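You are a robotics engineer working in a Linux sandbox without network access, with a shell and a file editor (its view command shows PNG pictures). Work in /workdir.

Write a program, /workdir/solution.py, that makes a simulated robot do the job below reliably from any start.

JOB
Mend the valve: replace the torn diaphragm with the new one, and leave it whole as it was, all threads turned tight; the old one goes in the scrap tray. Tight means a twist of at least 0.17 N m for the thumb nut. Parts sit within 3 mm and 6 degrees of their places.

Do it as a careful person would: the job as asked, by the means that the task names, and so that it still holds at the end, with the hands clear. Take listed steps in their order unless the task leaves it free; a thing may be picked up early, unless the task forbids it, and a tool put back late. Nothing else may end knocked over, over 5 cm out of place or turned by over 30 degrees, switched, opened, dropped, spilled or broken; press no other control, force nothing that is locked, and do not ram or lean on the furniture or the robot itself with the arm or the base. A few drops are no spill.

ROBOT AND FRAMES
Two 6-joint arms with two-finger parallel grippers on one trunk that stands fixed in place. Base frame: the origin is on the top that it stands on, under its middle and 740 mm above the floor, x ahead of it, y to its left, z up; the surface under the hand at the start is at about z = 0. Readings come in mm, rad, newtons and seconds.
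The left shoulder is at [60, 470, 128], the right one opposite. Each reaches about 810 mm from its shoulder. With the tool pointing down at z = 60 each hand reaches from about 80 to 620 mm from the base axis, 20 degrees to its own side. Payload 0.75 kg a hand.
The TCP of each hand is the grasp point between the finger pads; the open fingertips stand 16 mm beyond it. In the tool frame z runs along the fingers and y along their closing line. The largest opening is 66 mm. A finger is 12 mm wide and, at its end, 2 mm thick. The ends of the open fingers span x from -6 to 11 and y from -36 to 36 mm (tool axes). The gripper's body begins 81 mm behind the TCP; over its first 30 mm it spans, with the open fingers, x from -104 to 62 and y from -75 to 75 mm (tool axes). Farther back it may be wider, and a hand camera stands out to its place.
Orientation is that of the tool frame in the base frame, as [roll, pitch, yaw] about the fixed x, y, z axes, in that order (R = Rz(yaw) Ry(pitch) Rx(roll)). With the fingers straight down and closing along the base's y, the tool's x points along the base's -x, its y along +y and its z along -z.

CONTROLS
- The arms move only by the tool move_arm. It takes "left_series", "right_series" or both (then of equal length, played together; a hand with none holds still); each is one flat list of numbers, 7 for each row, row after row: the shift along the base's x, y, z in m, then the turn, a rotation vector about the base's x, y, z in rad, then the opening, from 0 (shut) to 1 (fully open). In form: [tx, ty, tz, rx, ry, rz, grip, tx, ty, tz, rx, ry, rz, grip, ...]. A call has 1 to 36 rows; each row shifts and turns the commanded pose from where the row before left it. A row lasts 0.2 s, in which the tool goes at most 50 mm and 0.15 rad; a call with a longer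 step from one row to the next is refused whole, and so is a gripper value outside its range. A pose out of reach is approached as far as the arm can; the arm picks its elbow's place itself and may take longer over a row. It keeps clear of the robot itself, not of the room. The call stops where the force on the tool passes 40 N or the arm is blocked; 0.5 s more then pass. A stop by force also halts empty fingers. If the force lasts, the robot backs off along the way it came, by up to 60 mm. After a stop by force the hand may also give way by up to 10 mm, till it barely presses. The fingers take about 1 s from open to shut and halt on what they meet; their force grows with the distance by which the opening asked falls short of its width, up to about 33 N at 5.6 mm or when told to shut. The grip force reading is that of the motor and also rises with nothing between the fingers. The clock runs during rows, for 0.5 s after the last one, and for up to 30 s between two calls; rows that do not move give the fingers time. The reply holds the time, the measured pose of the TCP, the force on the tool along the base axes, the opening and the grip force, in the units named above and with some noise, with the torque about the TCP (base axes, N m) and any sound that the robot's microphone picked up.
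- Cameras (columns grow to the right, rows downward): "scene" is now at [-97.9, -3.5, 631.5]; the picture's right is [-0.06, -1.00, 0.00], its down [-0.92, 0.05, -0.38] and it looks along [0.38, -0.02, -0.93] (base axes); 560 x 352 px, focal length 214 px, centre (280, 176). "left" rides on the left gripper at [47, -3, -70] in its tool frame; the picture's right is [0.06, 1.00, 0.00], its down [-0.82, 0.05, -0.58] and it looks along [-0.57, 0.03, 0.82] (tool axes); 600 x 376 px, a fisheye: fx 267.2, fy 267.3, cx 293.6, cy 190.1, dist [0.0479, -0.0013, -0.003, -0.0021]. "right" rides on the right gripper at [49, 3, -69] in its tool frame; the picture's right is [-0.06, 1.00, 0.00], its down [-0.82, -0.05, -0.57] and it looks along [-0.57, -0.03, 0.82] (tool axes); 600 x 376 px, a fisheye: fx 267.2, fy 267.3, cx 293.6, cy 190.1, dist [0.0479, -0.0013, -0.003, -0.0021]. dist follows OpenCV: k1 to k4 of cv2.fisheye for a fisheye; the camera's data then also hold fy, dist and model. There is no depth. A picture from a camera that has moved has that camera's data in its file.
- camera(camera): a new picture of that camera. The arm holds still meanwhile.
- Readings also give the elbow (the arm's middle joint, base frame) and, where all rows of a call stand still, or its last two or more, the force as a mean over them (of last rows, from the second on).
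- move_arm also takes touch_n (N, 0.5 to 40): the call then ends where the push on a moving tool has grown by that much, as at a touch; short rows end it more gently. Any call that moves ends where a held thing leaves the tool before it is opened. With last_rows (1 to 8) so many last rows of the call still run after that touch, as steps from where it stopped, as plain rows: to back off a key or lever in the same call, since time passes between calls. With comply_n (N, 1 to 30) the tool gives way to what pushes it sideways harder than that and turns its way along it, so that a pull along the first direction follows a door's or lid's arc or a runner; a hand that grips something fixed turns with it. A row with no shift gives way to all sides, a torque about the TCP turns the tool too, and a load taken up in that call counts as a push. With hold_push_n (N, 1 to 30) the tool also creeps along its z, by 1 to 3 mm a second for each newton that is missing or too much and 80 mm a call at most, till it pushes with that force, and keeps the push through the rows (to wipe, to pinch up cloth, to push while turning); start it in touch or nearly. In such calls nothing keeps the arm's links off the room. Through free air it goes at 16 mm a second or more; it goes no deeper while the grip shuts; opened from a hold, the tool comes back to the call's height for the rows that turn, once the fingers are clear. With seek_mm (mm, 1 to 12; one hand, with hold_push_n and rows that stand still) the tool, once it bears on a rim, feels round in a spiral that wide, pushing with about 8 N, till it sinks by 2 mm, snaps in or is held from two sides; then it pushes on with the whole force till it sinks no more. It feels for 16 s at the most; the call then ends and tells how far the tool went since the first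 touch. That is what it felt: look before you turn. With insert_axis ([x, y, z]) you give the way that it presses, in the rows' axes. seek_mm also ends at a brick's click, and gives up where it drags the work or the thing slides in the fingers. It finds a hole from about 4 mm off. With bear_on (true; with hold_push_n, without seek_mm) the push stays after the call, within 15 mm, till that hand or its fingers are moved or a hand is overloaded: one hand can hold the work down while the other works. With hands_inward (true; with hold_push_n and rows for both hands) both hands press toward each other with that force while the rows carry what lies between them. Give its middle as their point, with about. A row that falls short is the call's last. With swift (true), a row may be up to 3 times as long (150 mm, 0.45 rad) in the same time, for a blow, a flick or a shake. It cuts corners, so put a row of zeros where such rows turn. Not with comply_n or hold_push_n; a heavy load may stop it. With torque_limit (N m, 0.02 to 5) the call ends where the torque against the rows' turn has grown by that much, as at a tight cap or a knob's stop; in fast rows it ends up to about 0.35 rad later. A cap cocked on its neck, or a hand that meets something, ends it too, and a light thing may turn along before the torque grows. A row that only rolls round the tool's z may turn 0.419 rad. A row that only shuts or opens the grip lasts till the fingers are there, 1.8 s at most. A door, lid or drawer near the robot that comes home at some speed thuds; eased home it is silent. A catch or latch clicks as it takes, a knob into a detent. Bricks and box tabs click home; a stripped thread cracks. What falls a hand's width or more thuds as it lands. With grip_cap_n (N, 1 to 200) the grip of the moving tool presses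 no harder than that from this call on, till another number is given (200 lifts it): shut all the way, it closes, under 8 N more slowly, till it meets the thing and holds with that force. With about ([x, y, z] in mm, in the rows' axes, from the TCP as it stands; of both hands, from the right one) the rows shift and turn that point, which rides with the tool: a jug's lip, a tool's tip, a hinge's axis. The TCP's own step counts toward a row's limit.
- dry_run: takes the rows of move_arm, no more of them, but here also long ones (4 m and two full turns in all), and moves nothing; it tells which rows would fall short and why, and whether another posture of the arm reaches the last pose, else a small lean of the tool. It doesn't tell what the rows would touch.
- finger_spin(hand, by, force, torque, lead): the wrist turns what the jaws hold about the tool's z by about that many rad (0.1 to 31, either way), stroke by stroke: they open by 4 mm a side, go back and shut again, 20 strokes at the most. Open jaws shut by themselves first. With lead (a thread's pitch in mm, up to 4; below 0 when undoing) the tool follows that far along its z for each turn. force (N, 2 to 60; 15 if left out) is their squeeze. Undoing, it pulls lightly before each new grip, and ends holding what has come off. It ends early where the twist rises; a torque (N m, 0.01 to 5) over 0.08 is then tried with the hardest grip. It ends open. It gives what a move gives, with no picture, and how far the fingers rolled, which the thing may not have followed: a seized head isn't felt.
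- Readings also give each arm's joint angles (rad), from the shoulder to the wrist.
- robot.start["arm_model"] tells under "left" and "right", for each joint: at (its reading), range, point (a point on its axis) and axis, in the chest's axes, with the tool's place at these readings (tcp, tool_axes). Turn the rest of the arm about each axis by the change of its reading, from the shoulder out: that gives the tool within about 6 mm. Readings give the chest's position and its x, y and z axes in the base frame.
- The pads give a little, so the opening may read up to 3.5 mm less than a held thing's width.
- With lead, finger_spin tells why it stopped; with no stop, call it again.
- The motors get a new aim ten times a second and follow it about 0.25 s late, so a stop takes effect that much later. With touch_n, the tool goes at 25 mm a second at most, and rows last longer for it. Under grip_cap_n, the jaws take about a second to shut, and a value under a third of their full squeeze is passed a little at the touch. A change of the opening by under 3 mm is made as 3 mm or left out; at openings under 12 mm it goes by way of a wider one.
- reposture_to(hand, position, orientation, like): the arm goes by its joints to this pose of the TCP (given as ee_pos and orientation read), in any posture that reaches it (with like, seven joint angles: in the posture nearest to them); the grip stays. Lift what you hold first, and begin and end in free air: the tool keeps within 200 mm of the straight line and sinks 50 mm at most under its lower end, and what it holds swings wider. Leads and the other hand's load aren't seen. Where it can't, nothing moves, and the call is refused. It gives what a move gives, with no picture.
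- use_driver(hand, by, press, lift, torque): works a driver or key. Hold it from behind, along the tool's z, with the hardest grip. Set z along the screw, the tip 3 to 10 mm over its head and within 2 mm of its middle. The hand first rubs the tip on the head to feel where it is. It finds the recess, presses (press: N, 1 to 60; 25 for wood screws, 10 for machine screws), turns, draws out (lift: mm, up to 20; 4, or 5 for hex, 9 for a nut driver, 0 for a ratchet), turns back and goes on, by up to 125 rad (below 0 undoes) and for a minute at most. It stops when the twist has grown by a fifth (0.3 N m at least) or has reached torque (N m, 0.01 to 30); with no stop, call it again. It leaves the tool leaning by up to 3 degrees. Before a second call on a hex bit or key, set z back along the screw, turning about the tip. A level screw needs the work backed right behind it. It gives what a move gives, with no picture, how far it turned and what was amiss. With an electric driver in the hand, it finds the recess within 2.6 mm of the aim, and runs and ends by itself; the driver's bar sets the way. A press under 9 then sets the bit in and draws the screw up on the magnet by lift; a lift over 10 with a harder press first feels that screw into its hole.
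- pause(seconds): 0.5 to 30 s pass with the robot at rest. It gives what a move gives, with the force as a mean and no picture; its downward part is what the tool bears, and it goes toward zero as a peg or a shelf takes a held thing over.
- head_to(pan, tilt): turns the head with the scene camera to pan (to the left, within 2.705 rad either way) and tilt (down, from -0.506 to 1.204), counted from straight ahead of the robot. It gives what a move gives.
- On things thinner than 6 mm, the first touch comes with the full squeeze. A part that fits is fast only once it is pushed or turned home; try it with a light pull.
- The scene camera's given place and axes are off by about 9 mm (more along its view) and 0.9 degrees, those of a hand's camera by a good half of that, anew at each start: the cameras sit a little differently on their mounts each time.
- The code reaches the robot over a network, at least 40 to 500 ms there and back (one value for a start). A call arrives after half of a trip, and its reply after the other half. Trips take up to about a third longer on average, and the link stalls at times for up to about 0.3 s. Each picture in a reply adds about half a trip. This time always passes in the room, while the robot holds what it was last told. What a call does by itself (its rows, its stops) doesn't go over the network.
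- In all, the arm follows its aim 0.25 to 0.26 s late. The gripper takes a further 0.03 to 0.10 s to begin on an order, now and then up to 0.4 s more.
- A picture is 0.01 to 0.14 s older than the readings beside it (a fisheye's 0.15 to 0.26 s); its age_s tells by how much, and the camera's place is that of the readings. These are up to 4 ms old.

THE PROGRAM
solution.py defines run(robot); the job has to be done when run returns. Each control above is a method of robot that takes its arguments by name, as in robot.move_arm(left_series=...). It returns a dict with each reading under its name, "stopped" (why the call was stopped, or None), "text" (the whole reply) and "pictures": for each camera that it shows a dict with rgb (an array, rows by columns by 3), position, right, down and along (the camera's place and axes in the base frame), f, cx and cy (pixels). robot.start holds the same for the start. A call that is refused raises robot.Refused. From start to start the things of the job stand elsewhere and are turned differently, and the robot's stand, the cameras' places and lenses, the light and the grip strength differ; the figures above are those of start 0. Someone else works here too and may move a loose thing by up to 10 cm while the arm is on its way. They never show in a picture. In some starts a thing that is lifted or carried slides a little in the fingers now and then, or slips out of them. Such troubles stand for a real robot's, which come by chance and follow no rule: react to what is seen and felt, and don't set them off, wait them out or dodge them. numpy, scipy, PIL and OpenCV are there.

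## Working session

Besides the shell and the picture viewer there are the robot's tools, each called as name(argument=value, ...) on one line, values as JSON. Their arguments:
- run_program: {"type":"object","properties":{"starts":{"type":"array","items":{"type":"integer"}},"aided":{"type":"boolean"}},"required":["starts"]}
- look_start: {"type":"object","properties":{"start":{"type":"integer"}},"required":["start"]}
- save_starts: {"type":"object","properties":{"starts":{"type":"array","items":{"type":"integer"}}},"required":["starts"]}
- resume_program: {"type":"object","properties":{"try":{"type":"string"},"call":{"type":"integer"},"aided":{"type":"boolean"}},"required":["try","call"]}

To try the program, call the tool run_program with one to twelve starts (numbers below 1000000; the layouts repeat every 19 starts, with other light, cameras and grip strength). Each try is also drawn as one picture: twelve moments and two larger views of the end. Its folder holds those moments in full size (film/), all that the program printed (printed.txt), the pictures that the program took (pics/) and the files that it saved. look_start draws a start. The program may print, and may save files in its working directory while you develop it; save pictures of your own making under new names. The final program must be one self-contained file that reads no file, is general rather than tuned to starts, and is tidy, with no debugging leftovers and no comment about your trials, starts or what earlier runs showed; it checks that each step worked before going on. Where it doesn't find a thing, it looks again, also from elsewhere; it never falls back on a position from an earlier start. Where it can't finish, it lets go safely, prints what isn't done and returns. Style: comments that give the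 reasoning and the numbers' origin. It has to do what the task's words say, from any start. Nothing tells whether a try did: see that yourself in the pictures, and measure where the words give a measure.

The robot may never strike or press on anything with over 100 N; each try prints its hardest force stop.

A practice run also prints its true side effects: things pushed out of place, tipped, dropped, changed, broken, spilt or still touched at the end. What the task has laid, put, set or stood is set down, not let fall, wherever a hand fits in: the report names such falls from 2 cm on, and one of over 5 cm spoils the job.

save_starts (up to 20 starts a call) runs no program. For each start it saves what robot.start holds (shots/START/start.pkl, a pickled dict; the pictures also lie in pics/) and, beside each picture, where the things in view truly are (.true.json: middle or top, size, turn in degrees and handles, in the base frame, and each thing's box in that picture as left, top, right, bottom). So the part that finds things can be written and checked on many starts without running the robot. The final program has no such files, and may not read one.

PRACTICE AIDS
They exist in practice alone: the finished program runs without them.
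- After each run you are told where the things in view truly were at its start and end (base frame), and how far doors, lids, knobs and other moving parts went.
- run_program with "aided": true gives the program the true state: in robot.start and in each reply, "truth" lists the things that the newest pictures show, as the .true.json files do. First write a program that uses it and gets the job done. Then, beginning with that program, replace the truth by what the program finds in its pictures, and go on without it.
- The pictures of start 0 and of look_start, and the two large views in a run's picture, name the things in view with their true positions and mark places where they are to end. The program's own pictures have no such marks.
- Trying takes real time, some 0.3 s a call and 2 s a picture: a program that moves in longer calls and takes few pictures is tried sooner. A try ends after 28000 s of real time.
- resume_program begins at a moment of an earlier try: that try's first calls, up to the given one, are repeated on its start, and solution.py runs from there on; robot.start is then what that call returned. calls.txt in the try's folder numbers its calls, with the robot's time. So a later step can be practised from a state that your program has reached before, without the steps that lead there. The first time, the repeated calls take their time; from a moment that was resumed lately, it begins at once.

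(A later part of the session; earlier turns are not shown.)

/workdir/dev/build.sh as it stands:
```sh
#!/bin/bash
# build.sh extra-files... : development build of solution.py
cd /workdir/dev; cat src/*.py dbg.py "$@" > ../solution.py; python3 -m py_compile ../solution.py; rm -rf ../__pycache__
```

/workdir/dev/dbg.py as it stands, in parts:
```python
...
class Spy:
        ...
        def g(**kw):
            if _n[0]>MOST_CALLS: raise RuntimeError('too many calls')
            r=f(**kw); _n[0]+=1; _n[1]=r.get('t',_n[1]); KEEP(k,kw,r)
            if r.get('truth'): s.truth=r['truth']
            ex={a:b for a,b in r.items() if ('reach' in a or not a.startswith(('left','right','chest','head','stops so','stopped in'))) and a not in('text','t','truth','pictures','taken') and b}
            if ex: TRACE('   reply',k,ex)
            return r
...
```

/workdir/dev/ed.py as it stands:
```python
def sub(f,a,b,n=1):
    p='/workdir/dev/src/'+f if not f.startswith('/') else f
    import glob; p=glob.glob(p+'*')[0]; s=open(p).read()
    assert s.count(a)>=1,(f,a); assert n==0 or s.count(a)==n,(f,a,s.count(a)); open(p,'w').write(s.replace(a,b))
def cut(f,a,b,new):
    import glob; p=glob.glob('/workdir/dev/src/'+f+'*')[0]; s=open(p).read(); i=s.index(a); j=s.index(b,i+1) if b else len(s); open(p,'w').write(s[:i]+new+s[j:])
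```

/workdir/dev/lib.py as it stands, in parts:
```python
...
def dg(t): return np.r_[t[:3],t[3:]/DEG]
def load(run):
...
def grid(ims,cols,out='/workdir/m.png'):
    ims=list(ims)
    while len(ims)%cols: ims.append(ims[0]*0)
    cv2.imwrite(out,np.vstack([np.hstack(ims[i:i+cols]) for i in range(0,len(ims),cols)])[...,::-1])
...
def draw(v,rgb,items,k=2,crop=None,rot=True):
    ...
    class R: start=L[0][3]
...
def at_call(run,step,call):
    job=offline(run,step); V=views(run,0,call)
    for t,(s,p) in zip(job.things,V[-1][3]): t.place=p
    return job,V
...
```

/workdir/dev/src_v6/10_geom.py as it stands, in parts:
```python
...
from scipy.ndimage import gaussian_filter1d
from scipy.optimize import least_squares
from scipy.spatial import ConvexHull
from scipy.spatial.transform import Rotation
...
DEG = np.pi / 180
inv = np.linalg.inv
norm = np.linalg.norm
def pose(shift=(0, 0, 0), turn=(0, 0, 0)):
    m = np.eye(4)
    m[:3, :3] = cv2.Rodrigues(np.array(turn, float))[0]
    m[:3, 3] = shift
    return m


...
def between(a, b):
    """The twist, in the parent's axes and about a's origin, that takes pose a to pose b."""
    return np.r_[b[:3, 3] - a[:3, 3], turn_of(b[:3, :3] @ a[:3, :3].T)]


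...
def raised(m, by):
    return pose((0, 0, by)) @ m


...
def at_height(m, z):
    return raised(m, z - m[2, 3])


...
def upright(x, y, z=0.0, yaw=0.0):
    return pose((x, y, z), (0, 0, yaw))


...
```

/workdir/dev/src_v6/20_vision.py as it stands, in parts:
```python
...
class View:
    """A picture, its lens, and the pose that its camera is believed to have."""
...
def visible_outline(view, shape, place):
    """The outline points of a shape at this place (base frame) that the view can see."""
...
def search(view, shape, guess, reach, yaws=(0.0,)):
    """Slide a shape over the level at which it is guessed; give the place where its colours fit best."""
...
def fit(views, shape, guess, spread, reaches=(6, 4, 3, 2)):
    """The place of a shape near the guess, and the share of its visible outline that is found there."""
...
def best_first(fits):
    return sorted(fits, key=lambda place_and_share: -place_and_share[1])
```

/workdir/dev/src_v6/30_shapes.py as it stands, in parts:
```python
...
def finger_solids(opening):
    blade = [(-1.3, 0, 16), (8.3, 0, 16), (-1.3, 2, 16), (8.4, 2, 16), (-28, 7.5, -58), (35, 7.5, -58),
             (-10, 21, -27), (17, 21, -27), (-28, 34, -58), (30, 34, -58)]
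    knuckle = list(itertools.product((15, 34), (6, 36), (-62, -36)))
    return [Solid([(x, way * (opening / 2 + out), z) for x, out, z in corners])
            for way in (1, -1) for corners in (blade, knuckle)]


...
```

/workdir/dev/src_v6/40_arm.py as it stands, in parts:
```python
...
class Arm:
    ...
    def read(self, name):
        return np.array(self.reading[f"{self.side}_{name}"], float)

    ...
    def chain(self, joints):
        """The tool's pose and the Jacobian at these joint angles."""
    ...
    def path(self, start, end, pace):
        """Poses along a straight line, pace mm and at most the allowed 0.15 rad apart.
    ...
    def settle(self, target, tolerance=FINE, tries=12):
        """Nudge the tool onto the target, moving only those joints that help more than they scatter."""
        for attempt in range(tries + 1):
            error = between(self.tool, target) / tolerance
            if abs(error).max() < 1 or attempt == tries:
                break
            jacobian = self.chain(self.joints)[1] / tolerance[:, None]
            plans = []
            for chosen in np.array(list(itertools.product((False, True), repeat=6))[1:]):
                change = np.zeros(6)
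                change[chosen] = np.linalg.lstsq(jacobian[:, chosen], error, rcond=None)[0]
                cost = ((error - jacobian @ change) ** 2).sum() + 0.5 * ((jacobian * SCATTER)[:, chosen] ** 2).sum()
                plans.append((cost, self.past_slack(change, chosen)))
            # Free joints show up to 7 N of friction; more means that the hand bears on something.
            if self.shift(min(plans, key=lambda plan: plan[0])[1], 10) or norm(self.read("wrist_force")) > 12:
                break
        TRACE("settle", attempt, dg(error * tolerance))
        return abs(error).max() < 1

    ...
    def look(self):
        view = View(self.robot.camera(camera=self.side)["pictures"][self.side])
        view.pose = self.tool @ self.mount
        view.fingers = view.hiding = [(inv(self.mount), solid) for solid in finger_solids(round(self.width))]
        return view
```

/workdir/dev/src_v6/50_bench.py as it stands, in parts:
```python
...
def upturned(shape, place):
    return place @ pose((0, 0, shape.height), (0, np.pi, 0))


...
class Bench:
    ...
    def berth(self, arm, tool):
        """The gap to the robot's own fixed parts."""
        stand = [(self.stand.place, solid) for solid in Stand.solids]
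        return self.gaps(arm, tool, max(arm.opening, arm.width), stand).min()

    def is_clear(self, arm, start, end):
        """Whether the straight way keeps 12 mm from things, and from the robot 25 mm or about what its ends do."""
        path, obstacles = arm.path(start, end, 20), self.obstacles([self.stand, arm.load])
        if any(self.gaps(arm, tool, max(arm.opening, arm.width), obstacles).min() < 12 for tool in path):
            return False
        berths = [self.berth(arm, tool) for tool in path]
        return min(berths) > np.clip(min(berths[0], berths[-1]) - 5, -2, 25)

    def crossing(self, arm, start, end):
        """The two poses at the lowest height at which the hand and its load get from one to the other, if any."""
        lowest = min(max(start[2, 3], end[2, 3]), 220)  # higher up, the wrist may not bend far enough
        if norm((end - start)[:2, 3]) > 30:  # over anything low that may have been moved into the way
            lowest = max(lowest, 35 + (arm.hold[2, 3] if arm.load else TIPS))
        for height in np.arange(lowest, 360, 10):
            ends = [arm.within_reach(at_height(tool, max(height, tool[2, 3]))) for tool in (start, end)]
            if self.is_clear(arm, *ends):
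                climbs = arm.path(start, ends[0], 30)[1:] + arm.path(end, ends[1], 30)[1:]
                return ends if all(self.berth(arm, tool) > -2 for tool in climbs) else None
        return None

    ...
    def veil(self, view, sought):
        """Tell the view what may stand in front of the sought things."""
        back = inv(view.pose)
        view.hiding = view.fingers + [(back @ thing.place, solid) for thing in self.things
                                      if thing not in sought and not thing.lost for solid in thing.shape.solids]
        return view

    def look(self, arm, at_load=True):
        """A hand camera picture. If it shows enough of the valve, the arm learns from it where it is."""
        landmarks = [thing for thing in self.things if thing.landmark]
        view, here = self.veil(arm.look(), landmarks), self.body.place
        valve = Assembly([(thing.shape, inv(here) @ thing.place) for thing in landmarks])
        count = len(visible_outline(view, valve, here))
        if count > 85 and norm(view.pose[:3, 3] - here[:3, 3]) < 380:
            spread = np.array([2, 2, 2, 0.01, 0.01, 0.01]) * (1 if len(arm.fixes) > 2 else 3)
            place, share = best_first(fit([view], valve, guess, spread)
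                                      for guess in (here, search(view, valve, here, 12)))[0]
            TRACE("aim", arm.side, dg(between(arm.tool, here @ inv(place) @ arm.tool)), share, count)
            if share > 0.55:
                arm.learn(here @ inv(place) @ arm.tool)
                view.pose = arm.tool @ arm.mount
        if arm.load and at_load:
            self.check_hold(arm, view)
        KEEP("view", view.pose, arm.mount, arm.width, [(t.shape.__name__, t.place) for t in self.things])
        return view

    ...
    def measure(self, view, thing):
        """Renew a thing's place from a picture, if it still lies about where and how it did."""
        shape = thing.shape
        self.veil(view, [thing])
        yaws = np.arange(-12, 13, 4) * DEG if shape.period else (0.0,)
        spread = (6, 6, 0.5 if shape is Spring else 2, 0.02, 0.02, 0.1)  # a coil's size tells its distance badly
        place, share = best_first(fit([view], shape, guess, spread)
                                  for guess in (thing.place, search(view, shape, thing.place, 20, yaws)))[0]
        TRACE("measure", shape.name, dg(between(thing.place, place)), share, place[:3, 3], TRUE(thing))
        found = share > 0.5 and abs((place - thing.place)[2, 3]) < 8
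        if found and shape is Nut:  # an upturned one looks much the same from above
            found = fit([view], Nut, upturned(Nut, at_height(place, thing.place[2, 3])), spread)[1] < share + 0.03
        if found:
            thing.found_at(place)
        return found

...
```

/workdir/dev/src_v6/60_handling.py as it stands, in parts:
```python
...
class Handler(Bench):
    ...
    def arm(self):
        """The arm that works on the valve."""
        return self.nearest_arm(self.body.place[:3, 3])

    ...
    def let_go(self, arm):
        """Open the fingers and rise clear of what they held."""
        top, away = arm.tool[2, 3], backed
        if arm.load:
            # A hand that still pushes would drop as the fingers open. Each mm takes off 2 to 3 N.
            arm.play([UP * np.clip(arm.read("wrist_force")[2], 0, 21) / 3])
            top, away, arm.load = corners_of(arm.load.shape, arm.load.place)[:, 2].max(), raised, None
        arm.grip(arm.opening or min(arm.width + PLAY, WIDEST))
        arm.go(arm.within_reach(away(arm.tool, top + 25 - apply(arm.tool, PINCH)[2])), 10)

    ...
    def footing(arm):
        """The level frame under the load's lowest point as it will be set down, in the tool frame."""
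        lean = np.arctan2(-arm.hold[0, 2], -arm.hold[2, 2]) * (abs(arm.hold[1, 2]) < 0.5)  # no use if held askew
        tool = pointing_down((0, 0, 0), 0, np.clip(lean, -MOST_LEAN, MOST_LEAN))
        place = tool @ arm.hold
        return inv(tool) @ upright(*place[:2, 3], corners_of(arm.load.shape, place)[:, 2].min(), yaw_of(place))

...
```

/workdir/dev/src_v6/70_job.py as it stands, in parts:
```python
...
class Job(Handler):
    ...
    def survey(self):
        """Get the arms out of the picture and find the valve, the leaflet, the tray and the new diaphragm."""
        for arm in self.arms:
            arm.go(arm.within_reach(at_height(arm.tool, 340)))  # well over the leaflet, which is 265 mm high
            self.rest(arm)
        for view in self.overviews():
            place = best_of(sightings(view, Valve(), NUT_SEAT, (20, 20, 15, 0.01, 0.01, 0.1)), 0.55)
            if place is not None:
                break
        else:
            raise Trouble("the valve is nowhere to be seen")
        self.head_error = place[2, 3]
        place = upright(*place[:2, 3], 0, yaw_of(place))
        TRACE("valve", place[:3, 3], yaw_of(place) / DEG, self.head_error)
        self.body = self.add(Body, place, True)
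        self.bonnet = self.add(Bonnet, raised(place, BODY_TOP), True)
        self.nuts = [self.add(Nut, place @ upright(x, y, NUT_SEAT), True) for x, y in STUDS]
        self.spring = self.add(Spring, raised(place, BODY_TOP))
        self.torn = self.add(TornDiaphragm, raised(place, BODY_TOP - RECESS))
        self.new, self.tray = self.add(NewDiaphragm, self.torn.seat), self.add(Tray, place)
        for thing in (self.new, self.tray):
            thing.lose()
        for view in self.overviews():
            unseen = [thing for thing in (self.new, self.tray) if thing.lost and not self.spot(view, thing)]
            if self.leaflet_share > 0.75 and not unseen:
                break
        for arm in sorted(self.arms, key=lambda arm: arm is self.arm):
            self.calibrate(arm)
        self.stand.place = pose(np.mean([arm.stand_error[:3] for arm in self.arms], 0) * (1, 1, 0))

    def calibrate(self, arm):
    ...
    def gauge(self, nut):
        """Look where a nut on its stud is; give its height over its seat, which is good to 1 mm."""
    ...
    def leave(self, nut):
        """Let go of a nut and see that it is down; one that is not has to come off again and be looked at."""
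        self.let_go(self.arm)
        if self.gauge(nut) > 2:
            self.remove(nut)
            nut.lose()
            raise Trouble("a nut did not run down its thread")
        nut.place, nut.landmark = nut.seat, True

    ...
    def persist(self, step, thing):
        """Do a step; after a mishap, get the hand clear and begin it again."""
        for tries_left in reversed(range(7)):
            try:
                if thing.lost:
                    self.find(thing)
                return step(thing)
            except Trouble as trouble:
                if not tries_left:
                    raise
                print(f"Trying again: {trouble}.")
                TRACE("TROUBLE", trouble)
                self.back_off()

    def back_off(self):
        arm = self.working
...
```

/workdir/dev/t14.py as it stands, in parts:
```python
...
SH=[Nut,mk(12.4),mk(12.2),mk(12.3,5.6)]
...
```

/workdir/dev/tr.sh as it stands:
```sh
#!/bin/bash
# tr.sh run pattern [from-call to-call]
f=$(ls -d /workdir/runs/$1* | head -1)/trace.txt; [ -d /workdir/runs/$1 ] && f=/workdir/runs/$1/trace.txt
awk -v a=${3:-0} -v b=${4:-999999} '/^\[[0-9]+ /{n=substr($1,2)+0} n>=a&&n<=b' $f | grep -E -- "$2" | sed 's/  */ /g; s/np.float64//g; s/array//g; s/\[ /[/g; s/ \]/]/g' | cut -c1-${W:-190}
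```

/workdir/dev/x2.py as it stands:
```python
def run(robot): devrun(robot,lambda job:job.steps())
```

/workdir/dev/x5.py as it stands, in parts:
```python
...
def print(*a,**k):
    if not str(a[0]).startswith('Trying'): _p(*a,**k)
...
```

```bash
cd /workdir/dev && cat > t30.py <<'E'
from lib import *
job,V=at_call('041_start512',8,669)
n,v,rgb,th,tr=V[-1]; print(n)
new=job.new; new.place=new.seat; new.lost=False
print([ (t.shape.__name__,t.lost) for t in job.things])
job.veil(v,[new]); print(len(visible_outline(v,NewDiaphragm,new.seat)))
print(fit([v],NewDiaphragm,new.seat,(6,6,2,.02,.02,.1))[1])
job.veil(v,[new,job.body]); print(len(visible_outline(v,NewDiaphragm,new.seat)))
p,s=fit([v],NewDiaphragm,new.seat,(6,6,2,.02,.02,.1)); print(s,dg(between(new.seat,p)))
grid([draw(v,rgb,[(NewDiaphragm,new.seat),(Body,job.body.place)])],1)
E
python3 t30.py; W=200 ./tr.sh 041_start512 '.' 655 672
```

```text
669
[('Stand', False), ('Leaflet', False), ('Body', False), ('Bonnet', False), ('Nut', False), ('Nut', False), ('Nut', False), ('Nut', False), ('Spring', False), ('TornDiaphragm', False), ('NewDiaphragm', False), ('Tray', False)]
10
0.0
64
0.9848484848484849 [ 0.56  0.3  -1.47 -0.14 -0.03 -0.  ]
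[655 905s] lower -0.399 -0.5 [221.88 153.91]
[656 906s] lower 1.872 0.0 [222.1 152.62]
[657 907s] lower 1.872 0.1 [222.1 152.52]
[658 908s] lower 3.948 0.1 [221.89 152.82]
[659 909s] lower 4.646 4.7 [221.98 153.23]
[660 910s] lower 4.622 7.3 [221.97 153.12]
[661 911s] lower 6.21 9.2 [221.58 152.92]
[661 911s] MOUTH new diaphragm [-0.03 -0.99 3.28 0.82 0.81 0.18] 
[662 928s] reply move_arm {'the left tool went since the first touch': [3.3, 2.9, -3.0]}
[662 928s] lower 0.0 0.0 [224.76 155.71]
[663 929s] lower 0.216 4.1 [224.57 155.52]
[664 930s] lower 0.513 8.3 [224.57 155.42]
[665 931s] lower 0.609 10.8 [224.47 155.43]
[665 931s] SEAT [2.76 2.43 -0.24 2.55 1.63 -3.27] [-6.3 7.3 19.7] 
[669 935s] aim left [-0.29 0.37 0.16 -0.11 -0.1 -0.07] 0.875 87
[669 935s] measure new diaphragm [7.67 -9.95 0.03 0.01 -0. -0.] 0.308 [226.12 147.69 64.03] 
[669 935s] TROUBLE the new diaphragm did not stay in its place
[671 938s] travel left [244.83 207.04 200.] -118.101 heights [200, 200, 200]
```

```bash
cd /workdir/dev && ls ../runs | cut -c1-3 | uniq -c | tr '\n' ' '; cat > t31.py <<'E'
from lib import *
import re,os
out=[]
for d in sorted(sum((glob.glob(f'/workdir/runs/{p}*') for p in sys.argv[1:]),[])):
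    if not os.path.exists(d+'/log.pkl'): continue
    T=open(d+'/trace.txt').read().splitlines(); want=[]; seat=False
    for l in T:
        if '] SEAT' in l: seat=True
        m=re.match(r'\[(\d+) .*measure (new|spring|bonnet)',l)
        if m and seat: want.append((int(m[1]),m[2]))
        if 'measure' in l or 'TROUBLE' in l: seat=False
    if not want: continue
    f=open(d+'/log.pkl','rb'); last=None; start=None
    while True:
        try: e=pickle.load(f)
        except Exception: break
        if e[1]=='start': start=e[3]
        if e[1]=='camera' and e[2]['camera']!='scene': last=e
        if e[1]=='view' and e[0] in dict(want):
            out.append(dict(run=d[14:],call=e[0],name=dict(want)[e[0]],pic=last[3]['pictures'][last[2]['camera']],e=e,truth=last[3].get('truth'),truth0=start.get('truth')))
pickle.dump(out,open('seats.pkl','wb')); print(len(out),sum(1 for o in out if o['truth']))
o=[o for o in out if o['truth']][0]; print(o['truth'],o['truth0'])
E
python3 t31.py 02 03 04
```

```text
      1 002       1 003       3 004       1 005       1 006       1 007       1 008       1 009       1 010       1 011       8 012       3 013       1 014       1 015       1 016       1 017       1 018       1 019       1 020       1 021       6 022       8 023       6 024       1 025       1 026       1 027       1 028       6 029       4 030       4 031       8 034       6 035       1 036       1 037       1 038       4 039      12 040      12 041 122 52
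[{'name': 'new diaphragm', 'centre': [209.0, 150.0, 76.0], 'size': [58.0, 58.0, 24.0], 'yaw': 143.0, 'tilt': 0, 'foot_top_z': [64.0, 88.0]}, {'name': 'valve spring', 'centre': [37.0, 147.0, 13.0], 'size': [22.0, 22.0, 26.0], 'yaw': -83.0, 'tilt': 0, 'foot_top_z': [0.0, 26.0]}, {'name': 'valve bonnet', 'centre': [273.0, 425.0, 36.0], 'size': [108.0, 108.0, 72.0], 'yaw': -90.0, 'tilt': 0, 'foot_top_z': [0.0, 72.0]}, {'name': 'thumb nut', 'centre': [37.0, 229.0, 8.0], 'size': [25.0, 25.0, 15.0], 'yaw': -130.0, 'tilt': 0, 'foot_top_z': [0.0, 15.0]}, {'name': 'thumb nut', 'centre': [96.0, 268.0, 8.0], 'size': [25.0, 25.0, 15.0], 'yaw': -66.0, 'tilt': 0, 'foot_top_z': [0.0, 15.0]}, {'name': 'thumb nut', 'centre': [94.0, 188.0, 8.0], 'size': [25.0, 25.0, 15.0], 'yaw': -83.0, 'tilt': 0, 'foot_top_z': [0.0, 15.0]}, {'name': 'thumb nut', 'centre': [95.0, 108.0, 8.0], 'size': [25.0, 25.0, 15.0], 'yaw': 96.0, 'tilt': 0, 'foot_top_z': [0.0, 15.0]}, {'name': 'torn diaphragm', 'centre': [181.0, -180.0, 16.0], 'size': [58.0, 58.0, 24.0], 'yaw': -133.0, 'tilt': 0, 'foot_top_z': [4.0, 28.0]}, {'name': 'scrap tray', 'top': [180.0, -179.0, 4.0], 'size': [104.0, 104.0], 'yaw': -90.0}, {'name': 'leaflet', 'centre': [430.0, 74.0, 133.0], 'size': [420.0, 193.0, 265.0], 'yaw': -100.0, 'tilt': 0, 'foot_top_z': [0.0, 265.0]}, {'name': 'scrap tray', 'centre': [180.0, -179.0, 11.0], 'size': [120.0, 120.0, 22.0], 'yaw': -90.0, 'tilt': 0, 'foot_top_z': [0.0, 22.0]}] [{'name': 'new diaphragm', 'centre': [119.0, -46.0, 12.0], 'size': [58.0, 58.0, 24.0], 'yaw': 129.0, 'tilt': 0, 'foot_top_z': [0.0, 24.0]}, {'name': 'valve bonnet', 'centre': [210.0, 150.0, 106.0], 'size': [108.0, 108.0, 72.0], 'yaw': -90.0, 'tilt': 0, 'foot_top_z': [70.0, 142.0]}, {'name': 'thumb nut', 'centre': [168.0, 192.0, 85.0], 'size':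 [25.0, 25.0, 15.0], 'yaw': -90.0, 'tilt': 0, 'foot_top_z': [78.0, 93.0]}, {'name': 'thumb nut', 'centre': [252.0, 192.0, 85.0], 'size': [25.0, 25.0, 15.0], 'yaw': -90.0, 'tilt': 0, 'foot_top_z': [78.0, 93.0]}, {'name': 'thumb nut', 'centre': [168.0, 108.0, 85.0], 'size': [25.0, 25.0, 15.0], 'yaw': -90.0, 'tilt': 0, 'foot_top_z': [78.0, 93.0]}, {'name': 'thumb nut', 'centre': [252.0, 108.0, 85.0], 'size': [25.0, 25.0, 15.0], 'yaw': -90.0, 'tilt': 0, 'foot_top_z': [78.0, 93.0]}, {'name': 'scrap tray', 'top': [180.0, -180.0, 4.0], 'size': [104.0, 104.0], 'yaw': -90.0}, {'name': 'leaflet', 'centre': [430.0, 74.0, 133.0], 'size': [420.0, 193.0, 265.0], 'yaw': -100.0, 'tilt': 0, 'foot_top_z': [0.0, 265.0]}, {'name': 'scrap tray', 'centre': [180.0, -180.0, 11.0], 'size': [120.0, 120.0, 22.0], 'yaw': -90.0, 'tilt': 0, 'foot_top_z': [0.0, 22.0]}]
```

```bash
cd /workdir/dev && cat > t32.py <<'E'
from lib import *
C=pickle.load(open('seats.pkl','rb')); SH=dict(new=NewDiaphragm,spring=Spring,bonnet=Bonnet)
def trial(v,things,shape,guess,sink):
    back=inv(v.pose); v.hiding=v.fingers+[(back@raised(p,-sink),s) for n,p in things if n!=shape.__name__ for s in globals()[n].solids]
    yaws=np.arange(-12,13,4)*DEG if shape.period else (0.,); spread=(6,6,.5 if shape is Spring else 2,.02,.02,.1)
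    p,s=best_first(fit([v],shape,g,spread) for g in (guess,search(v,shape,guess,20,yaws)))[0]
    return p,s,len(visible_outline(v,shape,guess))
OpenBody=Body; R={}
for c in C:
    d=c['pic']; d['rgb']=cv2.imdecode(d['rgb'],1)[...,::-1] if d['rgb'].ndim<3 else d['rgb']; v=View(d); e=c['e']; v.pose=e[2]; v.fingers=[(inv(e[3]),s) for s in finger_solids(round(e[4]))]
    shape=SH[c['name']]; P=dict(e[5]); guess=P[shape.__name__]; body=P.get('Body',P.get('OpenBody'))
    true=np.full(2,np.nan)
    if c['truth'] and c['truth0']:
        b=[t for t in c['truth0'] if 'bonnet' in t['name'] and t['centre'][2]==106]; t=[t for t in c['truth'] if shape.name in t['name']]
        if b and t: true=np.array(t[0]['centre'][:2])-b[0]['centre'][:2]
    row=[]
    for sink in (0,1.5):
        p,s,n=trial(v,e[5],shape,guess,sink); row.append(np.r_[(p-body)[:2,3],(p-guess)[2,3],s,n,true])
    R.setdefault(c['name'],[]).append(row)
for k,r in R.items():
    r=np.array(r); print(k,len(r))
    for j in (0,1):
        a=r[:,j]; g=a[:,3]>.5; e=norm(a[:,:2]-a[:,5:],axis=1); ok=g&np.isfinite(e)
        print('  sink',j,'found',g.sum(),'n',np.percentile(a[:,4],[0,50]),'share',np.percentile(a[g,3],[0,10,50]),'err',np.percentile(e[ok],[50,90,100]),'dz',np.percentile(a[g,2],[0,50,100]),'off',np.sort(norm(a[g,:2],axis=1))[-6:])
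    print('  true',np.sort(norm(a[np.isfinite(e),5:],axis=1)))
E
python3 t32.py
```

```text
new 38
  sink 0 found 37 n [10. 13.] share [0.92 0.93 1.  ] err [0.78 0.97 1.23] dz [-0.7  -0.15  0.48] off [1.62 1.65 1.65 1.68 1.83 1.95]
  sink 1 found 37 n [46.  52.5] share [0.84 0.97 1.  ] err [0.62 0.99 1.24] dz [-0.73 -0.19  0.5 ] off [1.62 1.63 1.63 1.64 1.82 1.97]
  true [1.   1.   1.   1.   1.   1.   1.   1.   1.   1.41 1.41 1.41 1.41 1.41]
spring 46
  sink 0 found 46 n [36. 37.] share [0.57 0.64 0.82] err [0.73 1.12 2.73] dz [-0.48 -0.31 -0.04] off [2.61 2.67 2.68 2.8  2.88 3.41]
  sink 1 found 44 n [52. 52.] share [0.53 0.6  0.82] err [0.66 1.14 2.08] dz [-0.81 -0.38 -0.01] off [2.41 2.43 2.61 2.64 2.68 2.69]
  true [0.   0.   0.   0.   1.   1.   1.   1.   1.41 1.41 1.41 1.41 1.41 1.41 1.41 1.41 1.41 2.   2.   2.24 2.24 2.24 2.24]
bonnet 38
  sink 0 found 38 n [57.  65.5] share [0.88 0.96 1.  ] err [0.59 1.08 1.43] dz [-0.97 -0.13  0.56] off [1.12 1.2  1.24 1.25 1.34 1.45]
  sink 1 found 38 n [57. 66.] share [0.88 0.96 1.  ] err [0.59 1.08 1.43] dz [-0.97 -0.13  0.56] off [1.12 1.2  1.24 1.25 1.34 1.45]
  true [0.   1.   1.   1.   1.   1.   1.   1.   1.41 1.41 1.41 1.41 1.41 1.41 1.41]
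```

```bash
cd /workdir/dev && sed -i "s/    R.setdefault(c\['name'\],\[\]).append(row)/    R.setdefault(c['name'],[]).append(row)\n    if min(row[0][3],row[1][3])<.58: print(c['run'],c['call'],c['name'],*row,(guess-body)[:3,3])/" t32.py && python3 t32.py | head -12
```

```text
039_start12 998 spring [ 0.09  2.15 -0.11  0.59 37.   -1.    1.  ] [-0.78  1.08 -0.16  0.49 52.   -1.    1.  ] [-0.07  1.25 70.  ]
039_start12 1070 spring [ 0.42  0.4  -0.14  0.62 37.    0.    0.  ] [ 0.46  0.36 -0.15  0.48 52.    0.    0.  ] [-0.07  1.25 70.  ]
039_start41 858 spring [-1.52 -3.05 -0.04  0.62 37.    1.   -2.  ] [ 1.21  0.03 -0.01  0.56 52.    1.   -2.  ] [ 0.5 -1.5 70. ]
039_start41 932 spring [-1.04 -1.09 -0.07  0.57 36.    0.   -1.  ] [ 1.19  0.7  -0.08  0.6  52.    0.   -1.  ] [ 0.5 -1.5 70. ]
040_start500 779 spring [-0.3   1.26 -0.22  0.65 37.     nan   nan] [ 0.37  0.49 -0.2   0.53 52.     nan   nan] [-0.06  1.56 70.  ]
040_start507 875 spring [-0.06  2.3  -0.12  0.58 36.     nan   nan] [ 0.2  -0.02 -0.08  0.58 52.     nan   nan] [-0.24  0.84 70.  ]
041_start512 669 new [ 7.65 -9.96  0.03  0.31 10.     nan   nan] [ 0. -0.  0.  0. 52. nan nan] [ 0. -0. 64.]
new 38
  sink 0 found 37 n [10. 13.] share [0.92 0.93 1.  ] err [0.78 0.97 1.23] dz [-0.7  -0.15  0.48] off [1.62 1.65 1.65 1.68 1.83 1.95]
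  sink 1 found 37 n [46.  52.5] share [0.84 0.97 1.  ] err [0.62 0.99 1.24] dz [-0.73 -0.19  0.5 ] off [1.62 1.63 1.63 1.64 1.82 1.97]
  true [1.   1.   1.   1.   1.   1.   1.   1.   1.   1.41 1.41 1.41 1.41 1.41]
spring 46
```

```bash
cd /workdir/dev && sed -i "s/for sink in (0,1.5)/for sink in (0,50)/; s/^for c in C:/for c in [c for c in C if c['name']=='new']:/" t32.py && python3 t32.py | head -12;  sed -i "s/for sink in (0,50)/for sink in (3,4)/" t32.py && python3 t32.py | head
```

```text
041_start512 669 new [ 7.65 -9.96  0.03  0.31 10.     nan   nan] [ 0.56  0.3  -1.47  0.98 64.     nan   nan] [ 0. -0. 64.]
new 38
  sink 0 found 37 n [10. 13.] share [0.92 0.93 1.  ] err [0.78 0.97 1.23] dz [-0.7  -0.15  0.48] off [1.62 1.65 1.65 1.68 1.83 1.95]
  sink 1 found 38 n [63. 69.] share [0.78 0.84 0.94] err [0.56 1.1  1.31] dz [-2.23 -1.43 -0.25] off [0.93 0.96 0.98 1.02 1.04 1.16]
  true [1.   1.   1.   1.   1.   1.   1.   1.   1.   1.41 1.41 1.41 1.41 1.41]
new 38
  sink 0 found 38 n [46.  52.5] share [0.85 0.96 0.98] err [0.49 0.74 1.  ] dz [-2.05 -1.14 -0.25] off [0.98 0.99 1.   1.07 1.1  1.35]
  sink 1 found 38 n [46.  52.5] share [0.85 0.96 0.98] err [0.49 0.74 1.  ] dz [-2.   -1.14 -0.25] off [0.98 0.99 1.   1.07 1.1  1.35]
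  true [1.   1.   1.   1.   1.   1.   1.   1.   1.   1.41 1.41 1.41 1.41 1.41]
```

```bash
cd /workdir/dev && grep -n "least_squares\|at_load" src/*.py x*.py dbg.py; cat > e2.py <<'E'
from ed import *
sub('10','from scipy.optimize import least_squares\n','')
sub('50','def look(self, arm, at_load=True):','def look(self, arm):')
sub('50','if arm.load and at_load:','if arm.load:')
sub('50','''        shape = thing.shape
        self.veil(view, [thing])
        yaws =''','''        shape = thing.shape
        in_recess = shape is NewDiaphragm and thing.seated  # which the body's solid does not have
        self.veil(view, [thing, self.body] if in_recess else [thing])
        yaws =''')
sub('50','''        if found and shape is Nut:  # an upturned one looks much the same from above
            found = fit([view], Nut, upturned(Nut, at_height(place, thing.place[2, 3])), spread)[1] < share + 0.03
''','')
sub('50','return min(berths) > np.clip(min(berths[0], berths[-1]) - 5, -2, 25)','return min(berths) > min(berths[0] - 5, berths[-1] - 5, 25)')
sub('50','''                climbs = arm.path(start, ends[0], 30)[1:] + arm.path(end, ends[1], 30)[1:]
                return ends if all(self.berth(arm, tool) > -2 for tool in climbs) else None
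''','''                climbs = [[self.berth(arm, tool) for tool in arm.path(foot, top, 30)]
                          for foot, top in zip((start, end), ends)]
                return ends if all(min(berths) > min(berths[0] - 5, -2) for berths in climbs) else None
''')
sub('60',"lean = np.arctan2(-arm.hold[0, 2], -arm.hold[2, 2]) * (abs(arm.hold[1, 2]) < 0.5)  # no use if held askew",
 "lean = np.arctan2(-arm.hold[0, 2], abs(arm.hold[1, 2]) - arm.hold[2, 2])  # the more askew, the less use")
sub('40','''            if abs(error).max() < 1 or attempt == tries:
''','''            if abs(error).max() < 1 or attempt == tries or (attempt and self.fell_short):
''')
sub('70','''        self.stand.place = pose(np.mean([arm.stand_error[:3] for arm in self.arms], 0) * (1, 1, 0))
''','''        # The robot keeps clear of its own parts by its readings, so these count as lying where the readings put them.
        shifts = [(tool - arm.chain(joints)[0])[:2, 3] for arm in self.arms for joints, tool in arm.fixes]
        self.stand.place = upright(*np.mean(shifts, 0))
''')
sub('70','reversed(range(7))','reversed(range(10))')
sub('70','''                self.back_off()

    def back_off''','''                if not isinstance(trouble, NoWay):
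                    self.back_off()

    def back_off''')
sub('70','''        if self.gauge(nut) > 2:
''','''        if not -3.5 < self.gauge(nut) < 2:  # upside down, its head would be 5 mm too low
''')
E
python3 e2.py && ./build.sh x2.py && echo ok; W=200 ./tr.sh 041_start521 'TROUBLE|travel|reply|carrier|examine|STEP' | tail -50
```

```text
src/10_geom.py:8:from scipy.optimize import least_squares
src/50_bench.py:322:    def look(self, arm, at_load=True):
src/50_bench.py:336:        if arm.load and at_load:
ok
[16 27s] travel right [188.49 15.75 200.] 75.411 heights [201, 201, 200]
[20 33s] travel right [235.11 17.1 200.] 130.411 heights [200, 200, 200]
[24 38s] travel right [280.1 -470.1 330.] -0.0 heights [220, 330, 330]
[26 45s] travel left [280.1 469.9 200.] -70.0 heights [330, 220, 200]
[32 53s] travel left [248.01 199.51 200.] -118.211 heights [200, 200, 200]
[35 58s] travel left [196.29 200.15 200.] -63.211 heights [200, 200, 200]
[38 62s] travel left [166.11 158.16 200.] -8.211 heights [200, 200, 200]
[40 65s] === STEP 1 take off nut 1 cpu 6.762
[40 65s] travel left [261.42 189.61 126.5] -135.317 heights [199, 199, 126]
[126 210s] travel left [101.52 220.31 42.78] 13.071 heights [136, 136, 43]
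[142 233s] === STEP 2 take off nut 2 cpu 9.25
[142 233s] travel left [181.65 110.72 126.5] 44.683 heights [126, 126, 126]
[235 386s] travel left [101.98 161.9 43.91] 44.076 heights [133, 133, 44]
[236 389s] reply move_arm {'stopped': 'stopped in row 3 (left hand): the held thing left the tool; the commanded pose is now the measured one', 'heard': 'thud'}
[236 389s] TROUBLE the thumb nut slipped out of the fingers
[238 392s] travel left [214.97 150.79 200.] -126.542 heights [200, 200, 200]
[241 400s] travel left [163.9 158.91 200.] -71.542 heights [203, 203, 200]
[243 403s] travel left [127.95 121.74 200.] -16.542 heights [205, 205, 200]
[245 406s] travel left [280.1 469.9 330.] -0.0 heights [220, 330, 330]
[248 413s] travel right [112.92 -71.26 112.19] 83.001 heights [330, 220, 112]
[252 420s] travel right [146.33 -17.96 67.55] 143.001 heights [115, 115, 68]
[256 427s] travel right [146.55 15.26 67.55] -156.999 heights [98, 98, 68]
[260 433s] examine thumb nut [118. -1. 0.] [(90, (0.96)), (47, (0.47))]
[260 433s] carrier left 180.0 inf
[260 433s] carrier right 56.985 3151.441
[260 433s] travel right [136.14 -14.49 54.62] 135.0 heights [90, 90, 55]
[273 472s] travel right [109.49 76.68 47.18] 9.353 heights [164, 164, 47]
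[275 481s] reply move_arm {'right hand out of reach, approached as far as the arm can': 'row 21 (row 21: the arm is stretched; short by 6.0 mm and 0.105 rad)'}
[279 487s] reply move_arm {'right hand out of reach, approached as far as the arm can': "row 5 (row 5: the arm would meet the robot's body; short by 8.0 mm and 0.105 rad)"}
[280 488s] reply move_arm {'right hand out of reach, approached as far as the arm can': "row 1 (row 1: the arm would meet the robot's body; short by 2.0 mm and 0.105 rad)"}
[281 489s] reply move_arm {'right hand out of reach, approached as far as the arm can': "row 1 (row 1: the arm would meet the robot's body; short by 1.0 mm and 0.105 rad)"}
[282 490s] reply move_arm {'right hand out of reach, approached as far as the arm can': "row 1 (row 1: the arm would meet the robot's body; short by 1.0 mm and 0.105 rad)"}
[283 491s] reply move_arm {'right hand out of reach, approached as far as the arm can': "row 1 (row 1: the arm would meet the robot's body; short by 2.0 mm and 0.105 rad)"}
[284 492s] reply move_arm {'right hand out of reach, approached as far as the arm can': "row 1 (row 1: the arm would meet the robot's body; short by 1.0 mm and 0.105 rad)"}
[285 493s] reply move_arm {'right hand out of reach, approached as far as the arm can': "row 1 (row 1: the arm would meet the robot's body; short by 2.0 mm and 0.105 rad)"}
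[286 494s] reply move_arm {'right hand out of reach, approached as far as the arm can': "row 1 (row 1: the arm would meet the robot's body; short by 1.0 mm and 0.105 rad)"}
[287 495s] reply move_arm {'right hand out of reach, approached as far as the arm can': "row 1 (row 1: the arm would meet the robot's body; short by 1.0 mm and 0.105 rad)"}
[288 496s] reply move_arm {'right hand out of reach, approached as far as the arm can': "row 1 (row 1: the arm would meet the robot's body; short by 2.0 mm and 0.105 rad)"}
[289 497s] reply move_arm {'right hand out of reach, approached as far as the arm can': "row 1 (row 1: the arm would meet the robot's body; short by 1.0 mm and 0.105 rad)"}
[290 498s] reply move_arm {'right hand out of reach, approached as far as the arm can': "row 1 (row 1: the arm would meet the robot's body; short by 2.0 mm and 0.105 rad)"}
[317 531s] TROUBLE there is no clear way for the hand
[319 545s] TROUBLE there is no clear way for the hand
[321 563s] TROUBLE there is no clear way for the hand
[323 584s] TROUBLE there is no clear way for the hand
[325 607s] reply move_arm {'right hand out of reach, approached as far as the arm can': "row 4 (row 4: the arm would meet the robot's body; short by 9.0 mm and 0.0 rad)"}
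[325 607s] TROUBLE there is no clear way for the hand
[327 628s] reply move_arm {'right hand out of reach, approached as far as the arm can': "row 1 (row 1: the arm would meet the robot's body; short by 8.0 mm and 0.0 rad)"}
 TRACE('=== STEP',k,S[k-1][0],'cpu',time.process_time()); job.persist(*S[k-1][1:])
 self.travel(arm, pointing_down((arm.shoulder[0] + 220, arm.shoulder[1], 330), 0))
 File "solution.py", line 1119, in travel
```

run_program(starts=[521,512,517,522])

```text
start 521: the program ran to its end; ended at 2527 s after 1607 calls; force stops 0; side effects: none; picture: runs/042_start521/film.png
truly, at the start (base frame, mm): new diaphragm middle [147.0, -33.0, 12.0], turned -53.0 degrees; valve bonnet middle [210.0, 150.0, 106.0], turned -90.0 degrees; thumb nut middle [168.0, 192.0, 85.0], turned -90.0 degrees; thumb nut middle [252.0, 192.0, 85.0], turned -90.0 degrees; thumb nut middle [168.0, 108.0, 85.0], turned -90.0 degrees; thumb nut middle [252.0, 108.0, 85.0], turned -90.0 degrees; scrap tray top [180.0, -180.0, 4.0], turned -90.0 degrees; leaflet middle [478.0, 152.0, 133.0], turned -96.0 degrees; scrap tray middle [180.0, -180.0, 11.0], turned -90.0 degrees
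truly, at the end (base frame, mm): valve bonnet middle [209.0, 149.0, 106.0], turned -90.0 degrees; thumb nut middle [168.0, 192.0, 86.0], turned -111.0 degrees; thumb nut middle [252.0, 192.0, 86.0], turned -123.0 degrees; thumb nut middle [168.0, 108.0, 86.0], turned -78.0 degrees; thumb nut middle [252.0, 108.0, 86.0], turned -126.0 degrees; torn diaphragm middle [180.0, -180.0, 16.0], turned -129.0 degrees; scrap tray top [180.0, -180.0, 4.0], turned -90.0 degrees; scrap tray middle [180.0, -180.0, 11.0], turned -90.0 degrees
Trying again: the bonnet is not where it was.
Trying again: the bonnet slipped out of the fingers.
ALL DONE

start 512: the program ran to its end; ended at 2033 s after 1390 calls; force stops 0; side effects: none; picture: runs/042_start512/film.png
truly, at the start (base frame, mm): new diaphragm middle [154.0, -58.0, 12.0], turned -20.0 degrees; valve bonnet middle [210.0, 150.0, 106.0], turned -90.0 degrees; thumb nut middle [168.0, 192.0, 85.0], turned -90.0 degrees; thumb nut middle [252.0, 192.0, 85.0], turned -90.0 degrees; thumb nut middle [168.0, 108.0, 85.0], turned -90.0 degrees; thumb nut middle [252.0, 108.0, 85.0], turned -90.0 degrees; scrap tray top [180.0, -180.0, 4.0], turned -90.0 degrees; leaflet middle [466.0, 85.0, 133.0], turned -82.0 degrees; scrap tray middle [180.0, -180.0, 11.0], turned -90.0 degrees
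truly, at the end (base frame, mm): valve bonnet middle [210.0, 150.0, 106.0], turned -90.0 degrees; thumb nut middle [168.0, 192.0, 86.0], turned -125.0 degrees; thumb nut middle [252.0, 192.0, 86.0], turned -50.0 degrees; thumb nut middle [168.0, 108.0, 86.0], turned -80.0 degrees; thumb nut middle [252.0, 108.0, 86.0], turned -152.0 degrees; torn diaphragm middle [179.0, -183.0, 16.0], turned -136.0 degrees; scrap tray top [180.0, -182.0, 4.0], turned -90.0 degrees; scrap tray middle [180.0, -182.0, 11.0], turned -90.0 degrees
Trying again: the thumb nut is not where it was.
ALL DONE

start 517: the program ran to its end; ended at 2544 s after 1635 calls; force stops 0; side effects: none; picture: runs/042_start517/film.png
truly, at the start (base frame, mm): new diaphragm middle [257.0, -30.0, 12.0], turned -120.0 degrees; valve bonnet middle [210.0, 150.0, 106.0], turned -90.0 degrees; thumb nut middle [168.0, 192.0, 85.0], turned -90.0 degrees; thumb nut middle [252.0, 192.0, 85.0], turned -90.0 degrees; thumb nut middle [168.0, 108.0, 85.0], turned -90.0 degrees; thumb nut middle [252.0, 108.0, 85.0], turned -90.0 degrees; scrap tray top [180.0, -180.0, 4.0], turned -90.0 degrees; leaflet middle [408.0, 258.0, 133.0], turned -96.0 degrees; scrap tray middle [180.0, -180.0, 11.0], turned -90.0 degrees
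truly, at the end (base frame, mm): valve bonnet middle [210.0, 151.0, 106.0], turned -90.0 degrees; thumb nut middle [168.0, 192.0, 86.0], turned 88.0 degrees; thumb nut middle [252.0, 192.0, 86.0], turned -125.0 degrees; thumb nut middle [168.0, 108.0, 86.0], turned -74.0 degrees; thumb nut middle [252.0, 108.0, 86.0], turned -106.0 degrees; torn diaphragm middle [179.0, -181.0, 16.0], turned 59.0 degrees; scrap tray top [180.0, -178.0, 4.0], turned -90.0 degrees; leaflet middle [408.0, 258.0, 133.0], turned -96.0 degrees
Trying again: the thumb nut is not where it was.
ALL DONE

start 522: the program ran to its end; ended at 1330 s after 881 calls; force stops 0; side effects: none; picture: runs/042_start522/film.png
truly, at the start (base frame, mm): new diaphragm middle [107.0, -112.0, 12.0], turned -28.0 degrees; valve bonnet middle [160.0, 100.0, 106.0], turned -90.0 degrees; thumb nut middle [118.0, 142.0, 85.0], turned -90.0 degrees; thumb nut middle [202.0, 142.0, 85.0], turned -90.0 degrees; thumb nut middle [118.0, 58.0, 85.0], turned -90.0 degrees; thumb nut middle [202.0, 58.0, 85.0], turned -90.0 degrees; scrap tray top [130.0, -230.0, 4.0], turned -90.0 degrees; leaflet middle [384.0, 229.0, 133.0], turned -81.0 degrees; scrap tray middle [130.0, -230.0, 11.0], turned -90.0 degrees
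truly, at the end (base frame, mm): new diaphragm middle [160.0, 101.0, 76.0], turned -135.0 degrees; valve spring middle [160.0, 102.0, 83.0], turned -112.0 degrees; valve bonnet middle [1.0, 131.0, 45.0], turned -89.0 degrees; thumb nut middle [49.0, 221.0, 8.0], turned -114.0 degrees; thumb nut middle [145.0, 303.0, 8.0], turned -8.0 degrees; thumb nut middle [-76.0, 103.0, 8.0], turned -31.0 degrees; torn diaphragm middle [128.0, -260.0, 16.0], turned 38.0 degrees; scrap tray top [130.0, -232.0, 4.0], turned -90.0 degrees; leaflet middle [384.0, 229.0, 133.0], turned -81.0 degrees; scrap tray middle [130.0, -232.0, 11.0], turned -90.0 degrees
Trying again: the left arm cannot go that way.
Trying again: the left arm cannot go that way.
Trying again: the left arm cannot go that way.
Trying again: the left arm cannot go that way.
Trying again: the left arm cannot go that way.
Trying again: the left arm cannot go that way.
Trying again: the left arm cannot go that way.
Trying again: the left arm cannot go that way.
Trying again: the left arm cannot go that way.
Trying again: the left arm cannot go that way.
FAILED in step 10 NoWay('the left arm cannot go that way')
```

```bash
cd /workdir/dev && W=210 ./tr.sh 042_start522 'TROUBLE|travel|reply|carrier|examine|STEP|valve|calibrated|closed' | awk '/valve \[|calibrated/ || /STEP 5 /,/STEP 6 /' | tail -8;  W=210 ./tr.sh 042_start522 'valve \[|calibrated'; W=210 ./tr.sh 042_start522 'TROUBLE|travel|reply|carrier|examine|STEP|closed|hold' | awk '/STEP 10 /,/XXX/' | head -24
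```

```text
[607 943s] travel left [154.48 104.71 173.5] -74.836 heights [104, 104, 174, 174, 174]
[609 951s] reply move_arm {'left hand out of reach, approached as far as the arm can': "row 5 (row 5: the arm would meet the robot's body; short by 21.0 mm and 0.0 rad)"}
[609 951s] TROUBLE the left arm cannot go that way
[609 951s] carrier left 180.0 49.308
[609 951s] travel left [150.43 107.03 173.5] -164.836 heights [174, 174, 174]
[616 961s] closed bonnet 28.8 [0.2 0. 2.7] [-0.18 0.19 0.39 -0.01 0.13 -0.01]
[619 964s] travel left [-62.44 299.52 83.73] -164.649 heights [174, 174, 84]
[635 986s] === STEP 6 take out the spring cpu 28.845
[6 11s] valve [153.62 107.9 0.] -179.836 11.262
[22 39s] calibrated [0.84 0.04 -0.06 -3.26 0.09 -0.08] [-6.71 11.62 0.15] [0.08 -0.09 -0.25 -0.11 -0.18 0.01]
[38 69s] calibrated [1.3 0.59 0.12 -5.77 1.31 7.04] [-5.87 0.34 -0.64] [-0.13 0.32 -0.76 -0.04 0.14 0.03]
[799 1228s] === STEP 10 put back the bonnet cpu 44.091
[799 1228s] carrier left 180.0 2.007
[799 1228s] travel left [-58.68 297.88 105.13] -118.86 heights [128, 128, 105]
[804 1236s] closed bonnet 28.8 [1.2 -0.1 5.8] [-0.36 -0.45 -0.21 -0.13 -0.02 0.13]
[806 1239s] hold bonnet [0.21 0.47 -0.77 -0.74 -0.86 -0.02] 1.0 [2.44 0.41 63.8] 
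[806 1239s] travel left [144.57 91.54 174.45] -119.974 heights [99, 99, 174, 174, 174]
[807 1242s] reply move_arm {'left hand out of reach, approached as far as the arm can': "row 7 (row 7: the arm would meet the robot's body; short by 13.0 mm and 0.0 rad)"}
[807 1242s] TROUBLE the left arm cannot go that way
[807 1242s] travel left [144.57 91.54 174.45] -119.974 heights [99, 99, 174, 174, 174]
[808 1243s] reply move_arm {'left hand out of reach, approached as far as the arm can': "row 1 (row 1: the arm would meet the robot's body; short by 23.0 mm and 0.0 rad)"}
[808 1243s] TROUBLE the left arm cannot go that way
[808 1243s] travel left [144.57 91.54 174.45] -119.974 heights [99, 99, 174, 174, 174]
[809 1244s] reply move_arm {'left hand out of reach, approached as far as the arm can': "row 1 (row 1: the arm would meet the robot's body; short by 22.0 mm and 0.0 rad)"}
[809 1244s] TROUBLE the left arm cannot go that way
[809 1244s] travel left [144.57 91.54 174.45] -119.974 heights [99, 99, 174, 174, 174]
[810 1245s] reply move_arm {'left hand out of reach, approached as far as the arm can': "row 1 (row 1: the arm would meet the robot's body; short by 22.0 mm and 0.0 rad)"}
[810 1245s] TROUBLE the left arm cannot go that way
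[810 1245s] travel left [144.57 91.54 174.45] -119.974 heights [99, 99, 174, 174, 174]
[811 1246s] reply move_arm {'left hand out of reach, approached as far as the arm can': "row 1 (row 1: the arm would meet the robot's body; short by 21.0 mm and 0.0 rad)"}
[811 1246s] TROUBLE the left arm cannot go that way
[811 1246s] travel left [144.57 91.54 174.45] -119.974 heights [99, 99, 174, 174, 174]
[812 1247s] reply move_arm {'left hand out of reach, approached as far as the arm can': "row 1 (row 1: the arm would meet the robot's body; short by 21.0 mm and 0.0 rad)"}
[812 1247s] TROUBLE the left arm cannot go that way
[812 1247s] travel left [144.57 91.54 174.45] -119.974 heights [99, 99, 174, 174, 174]
```

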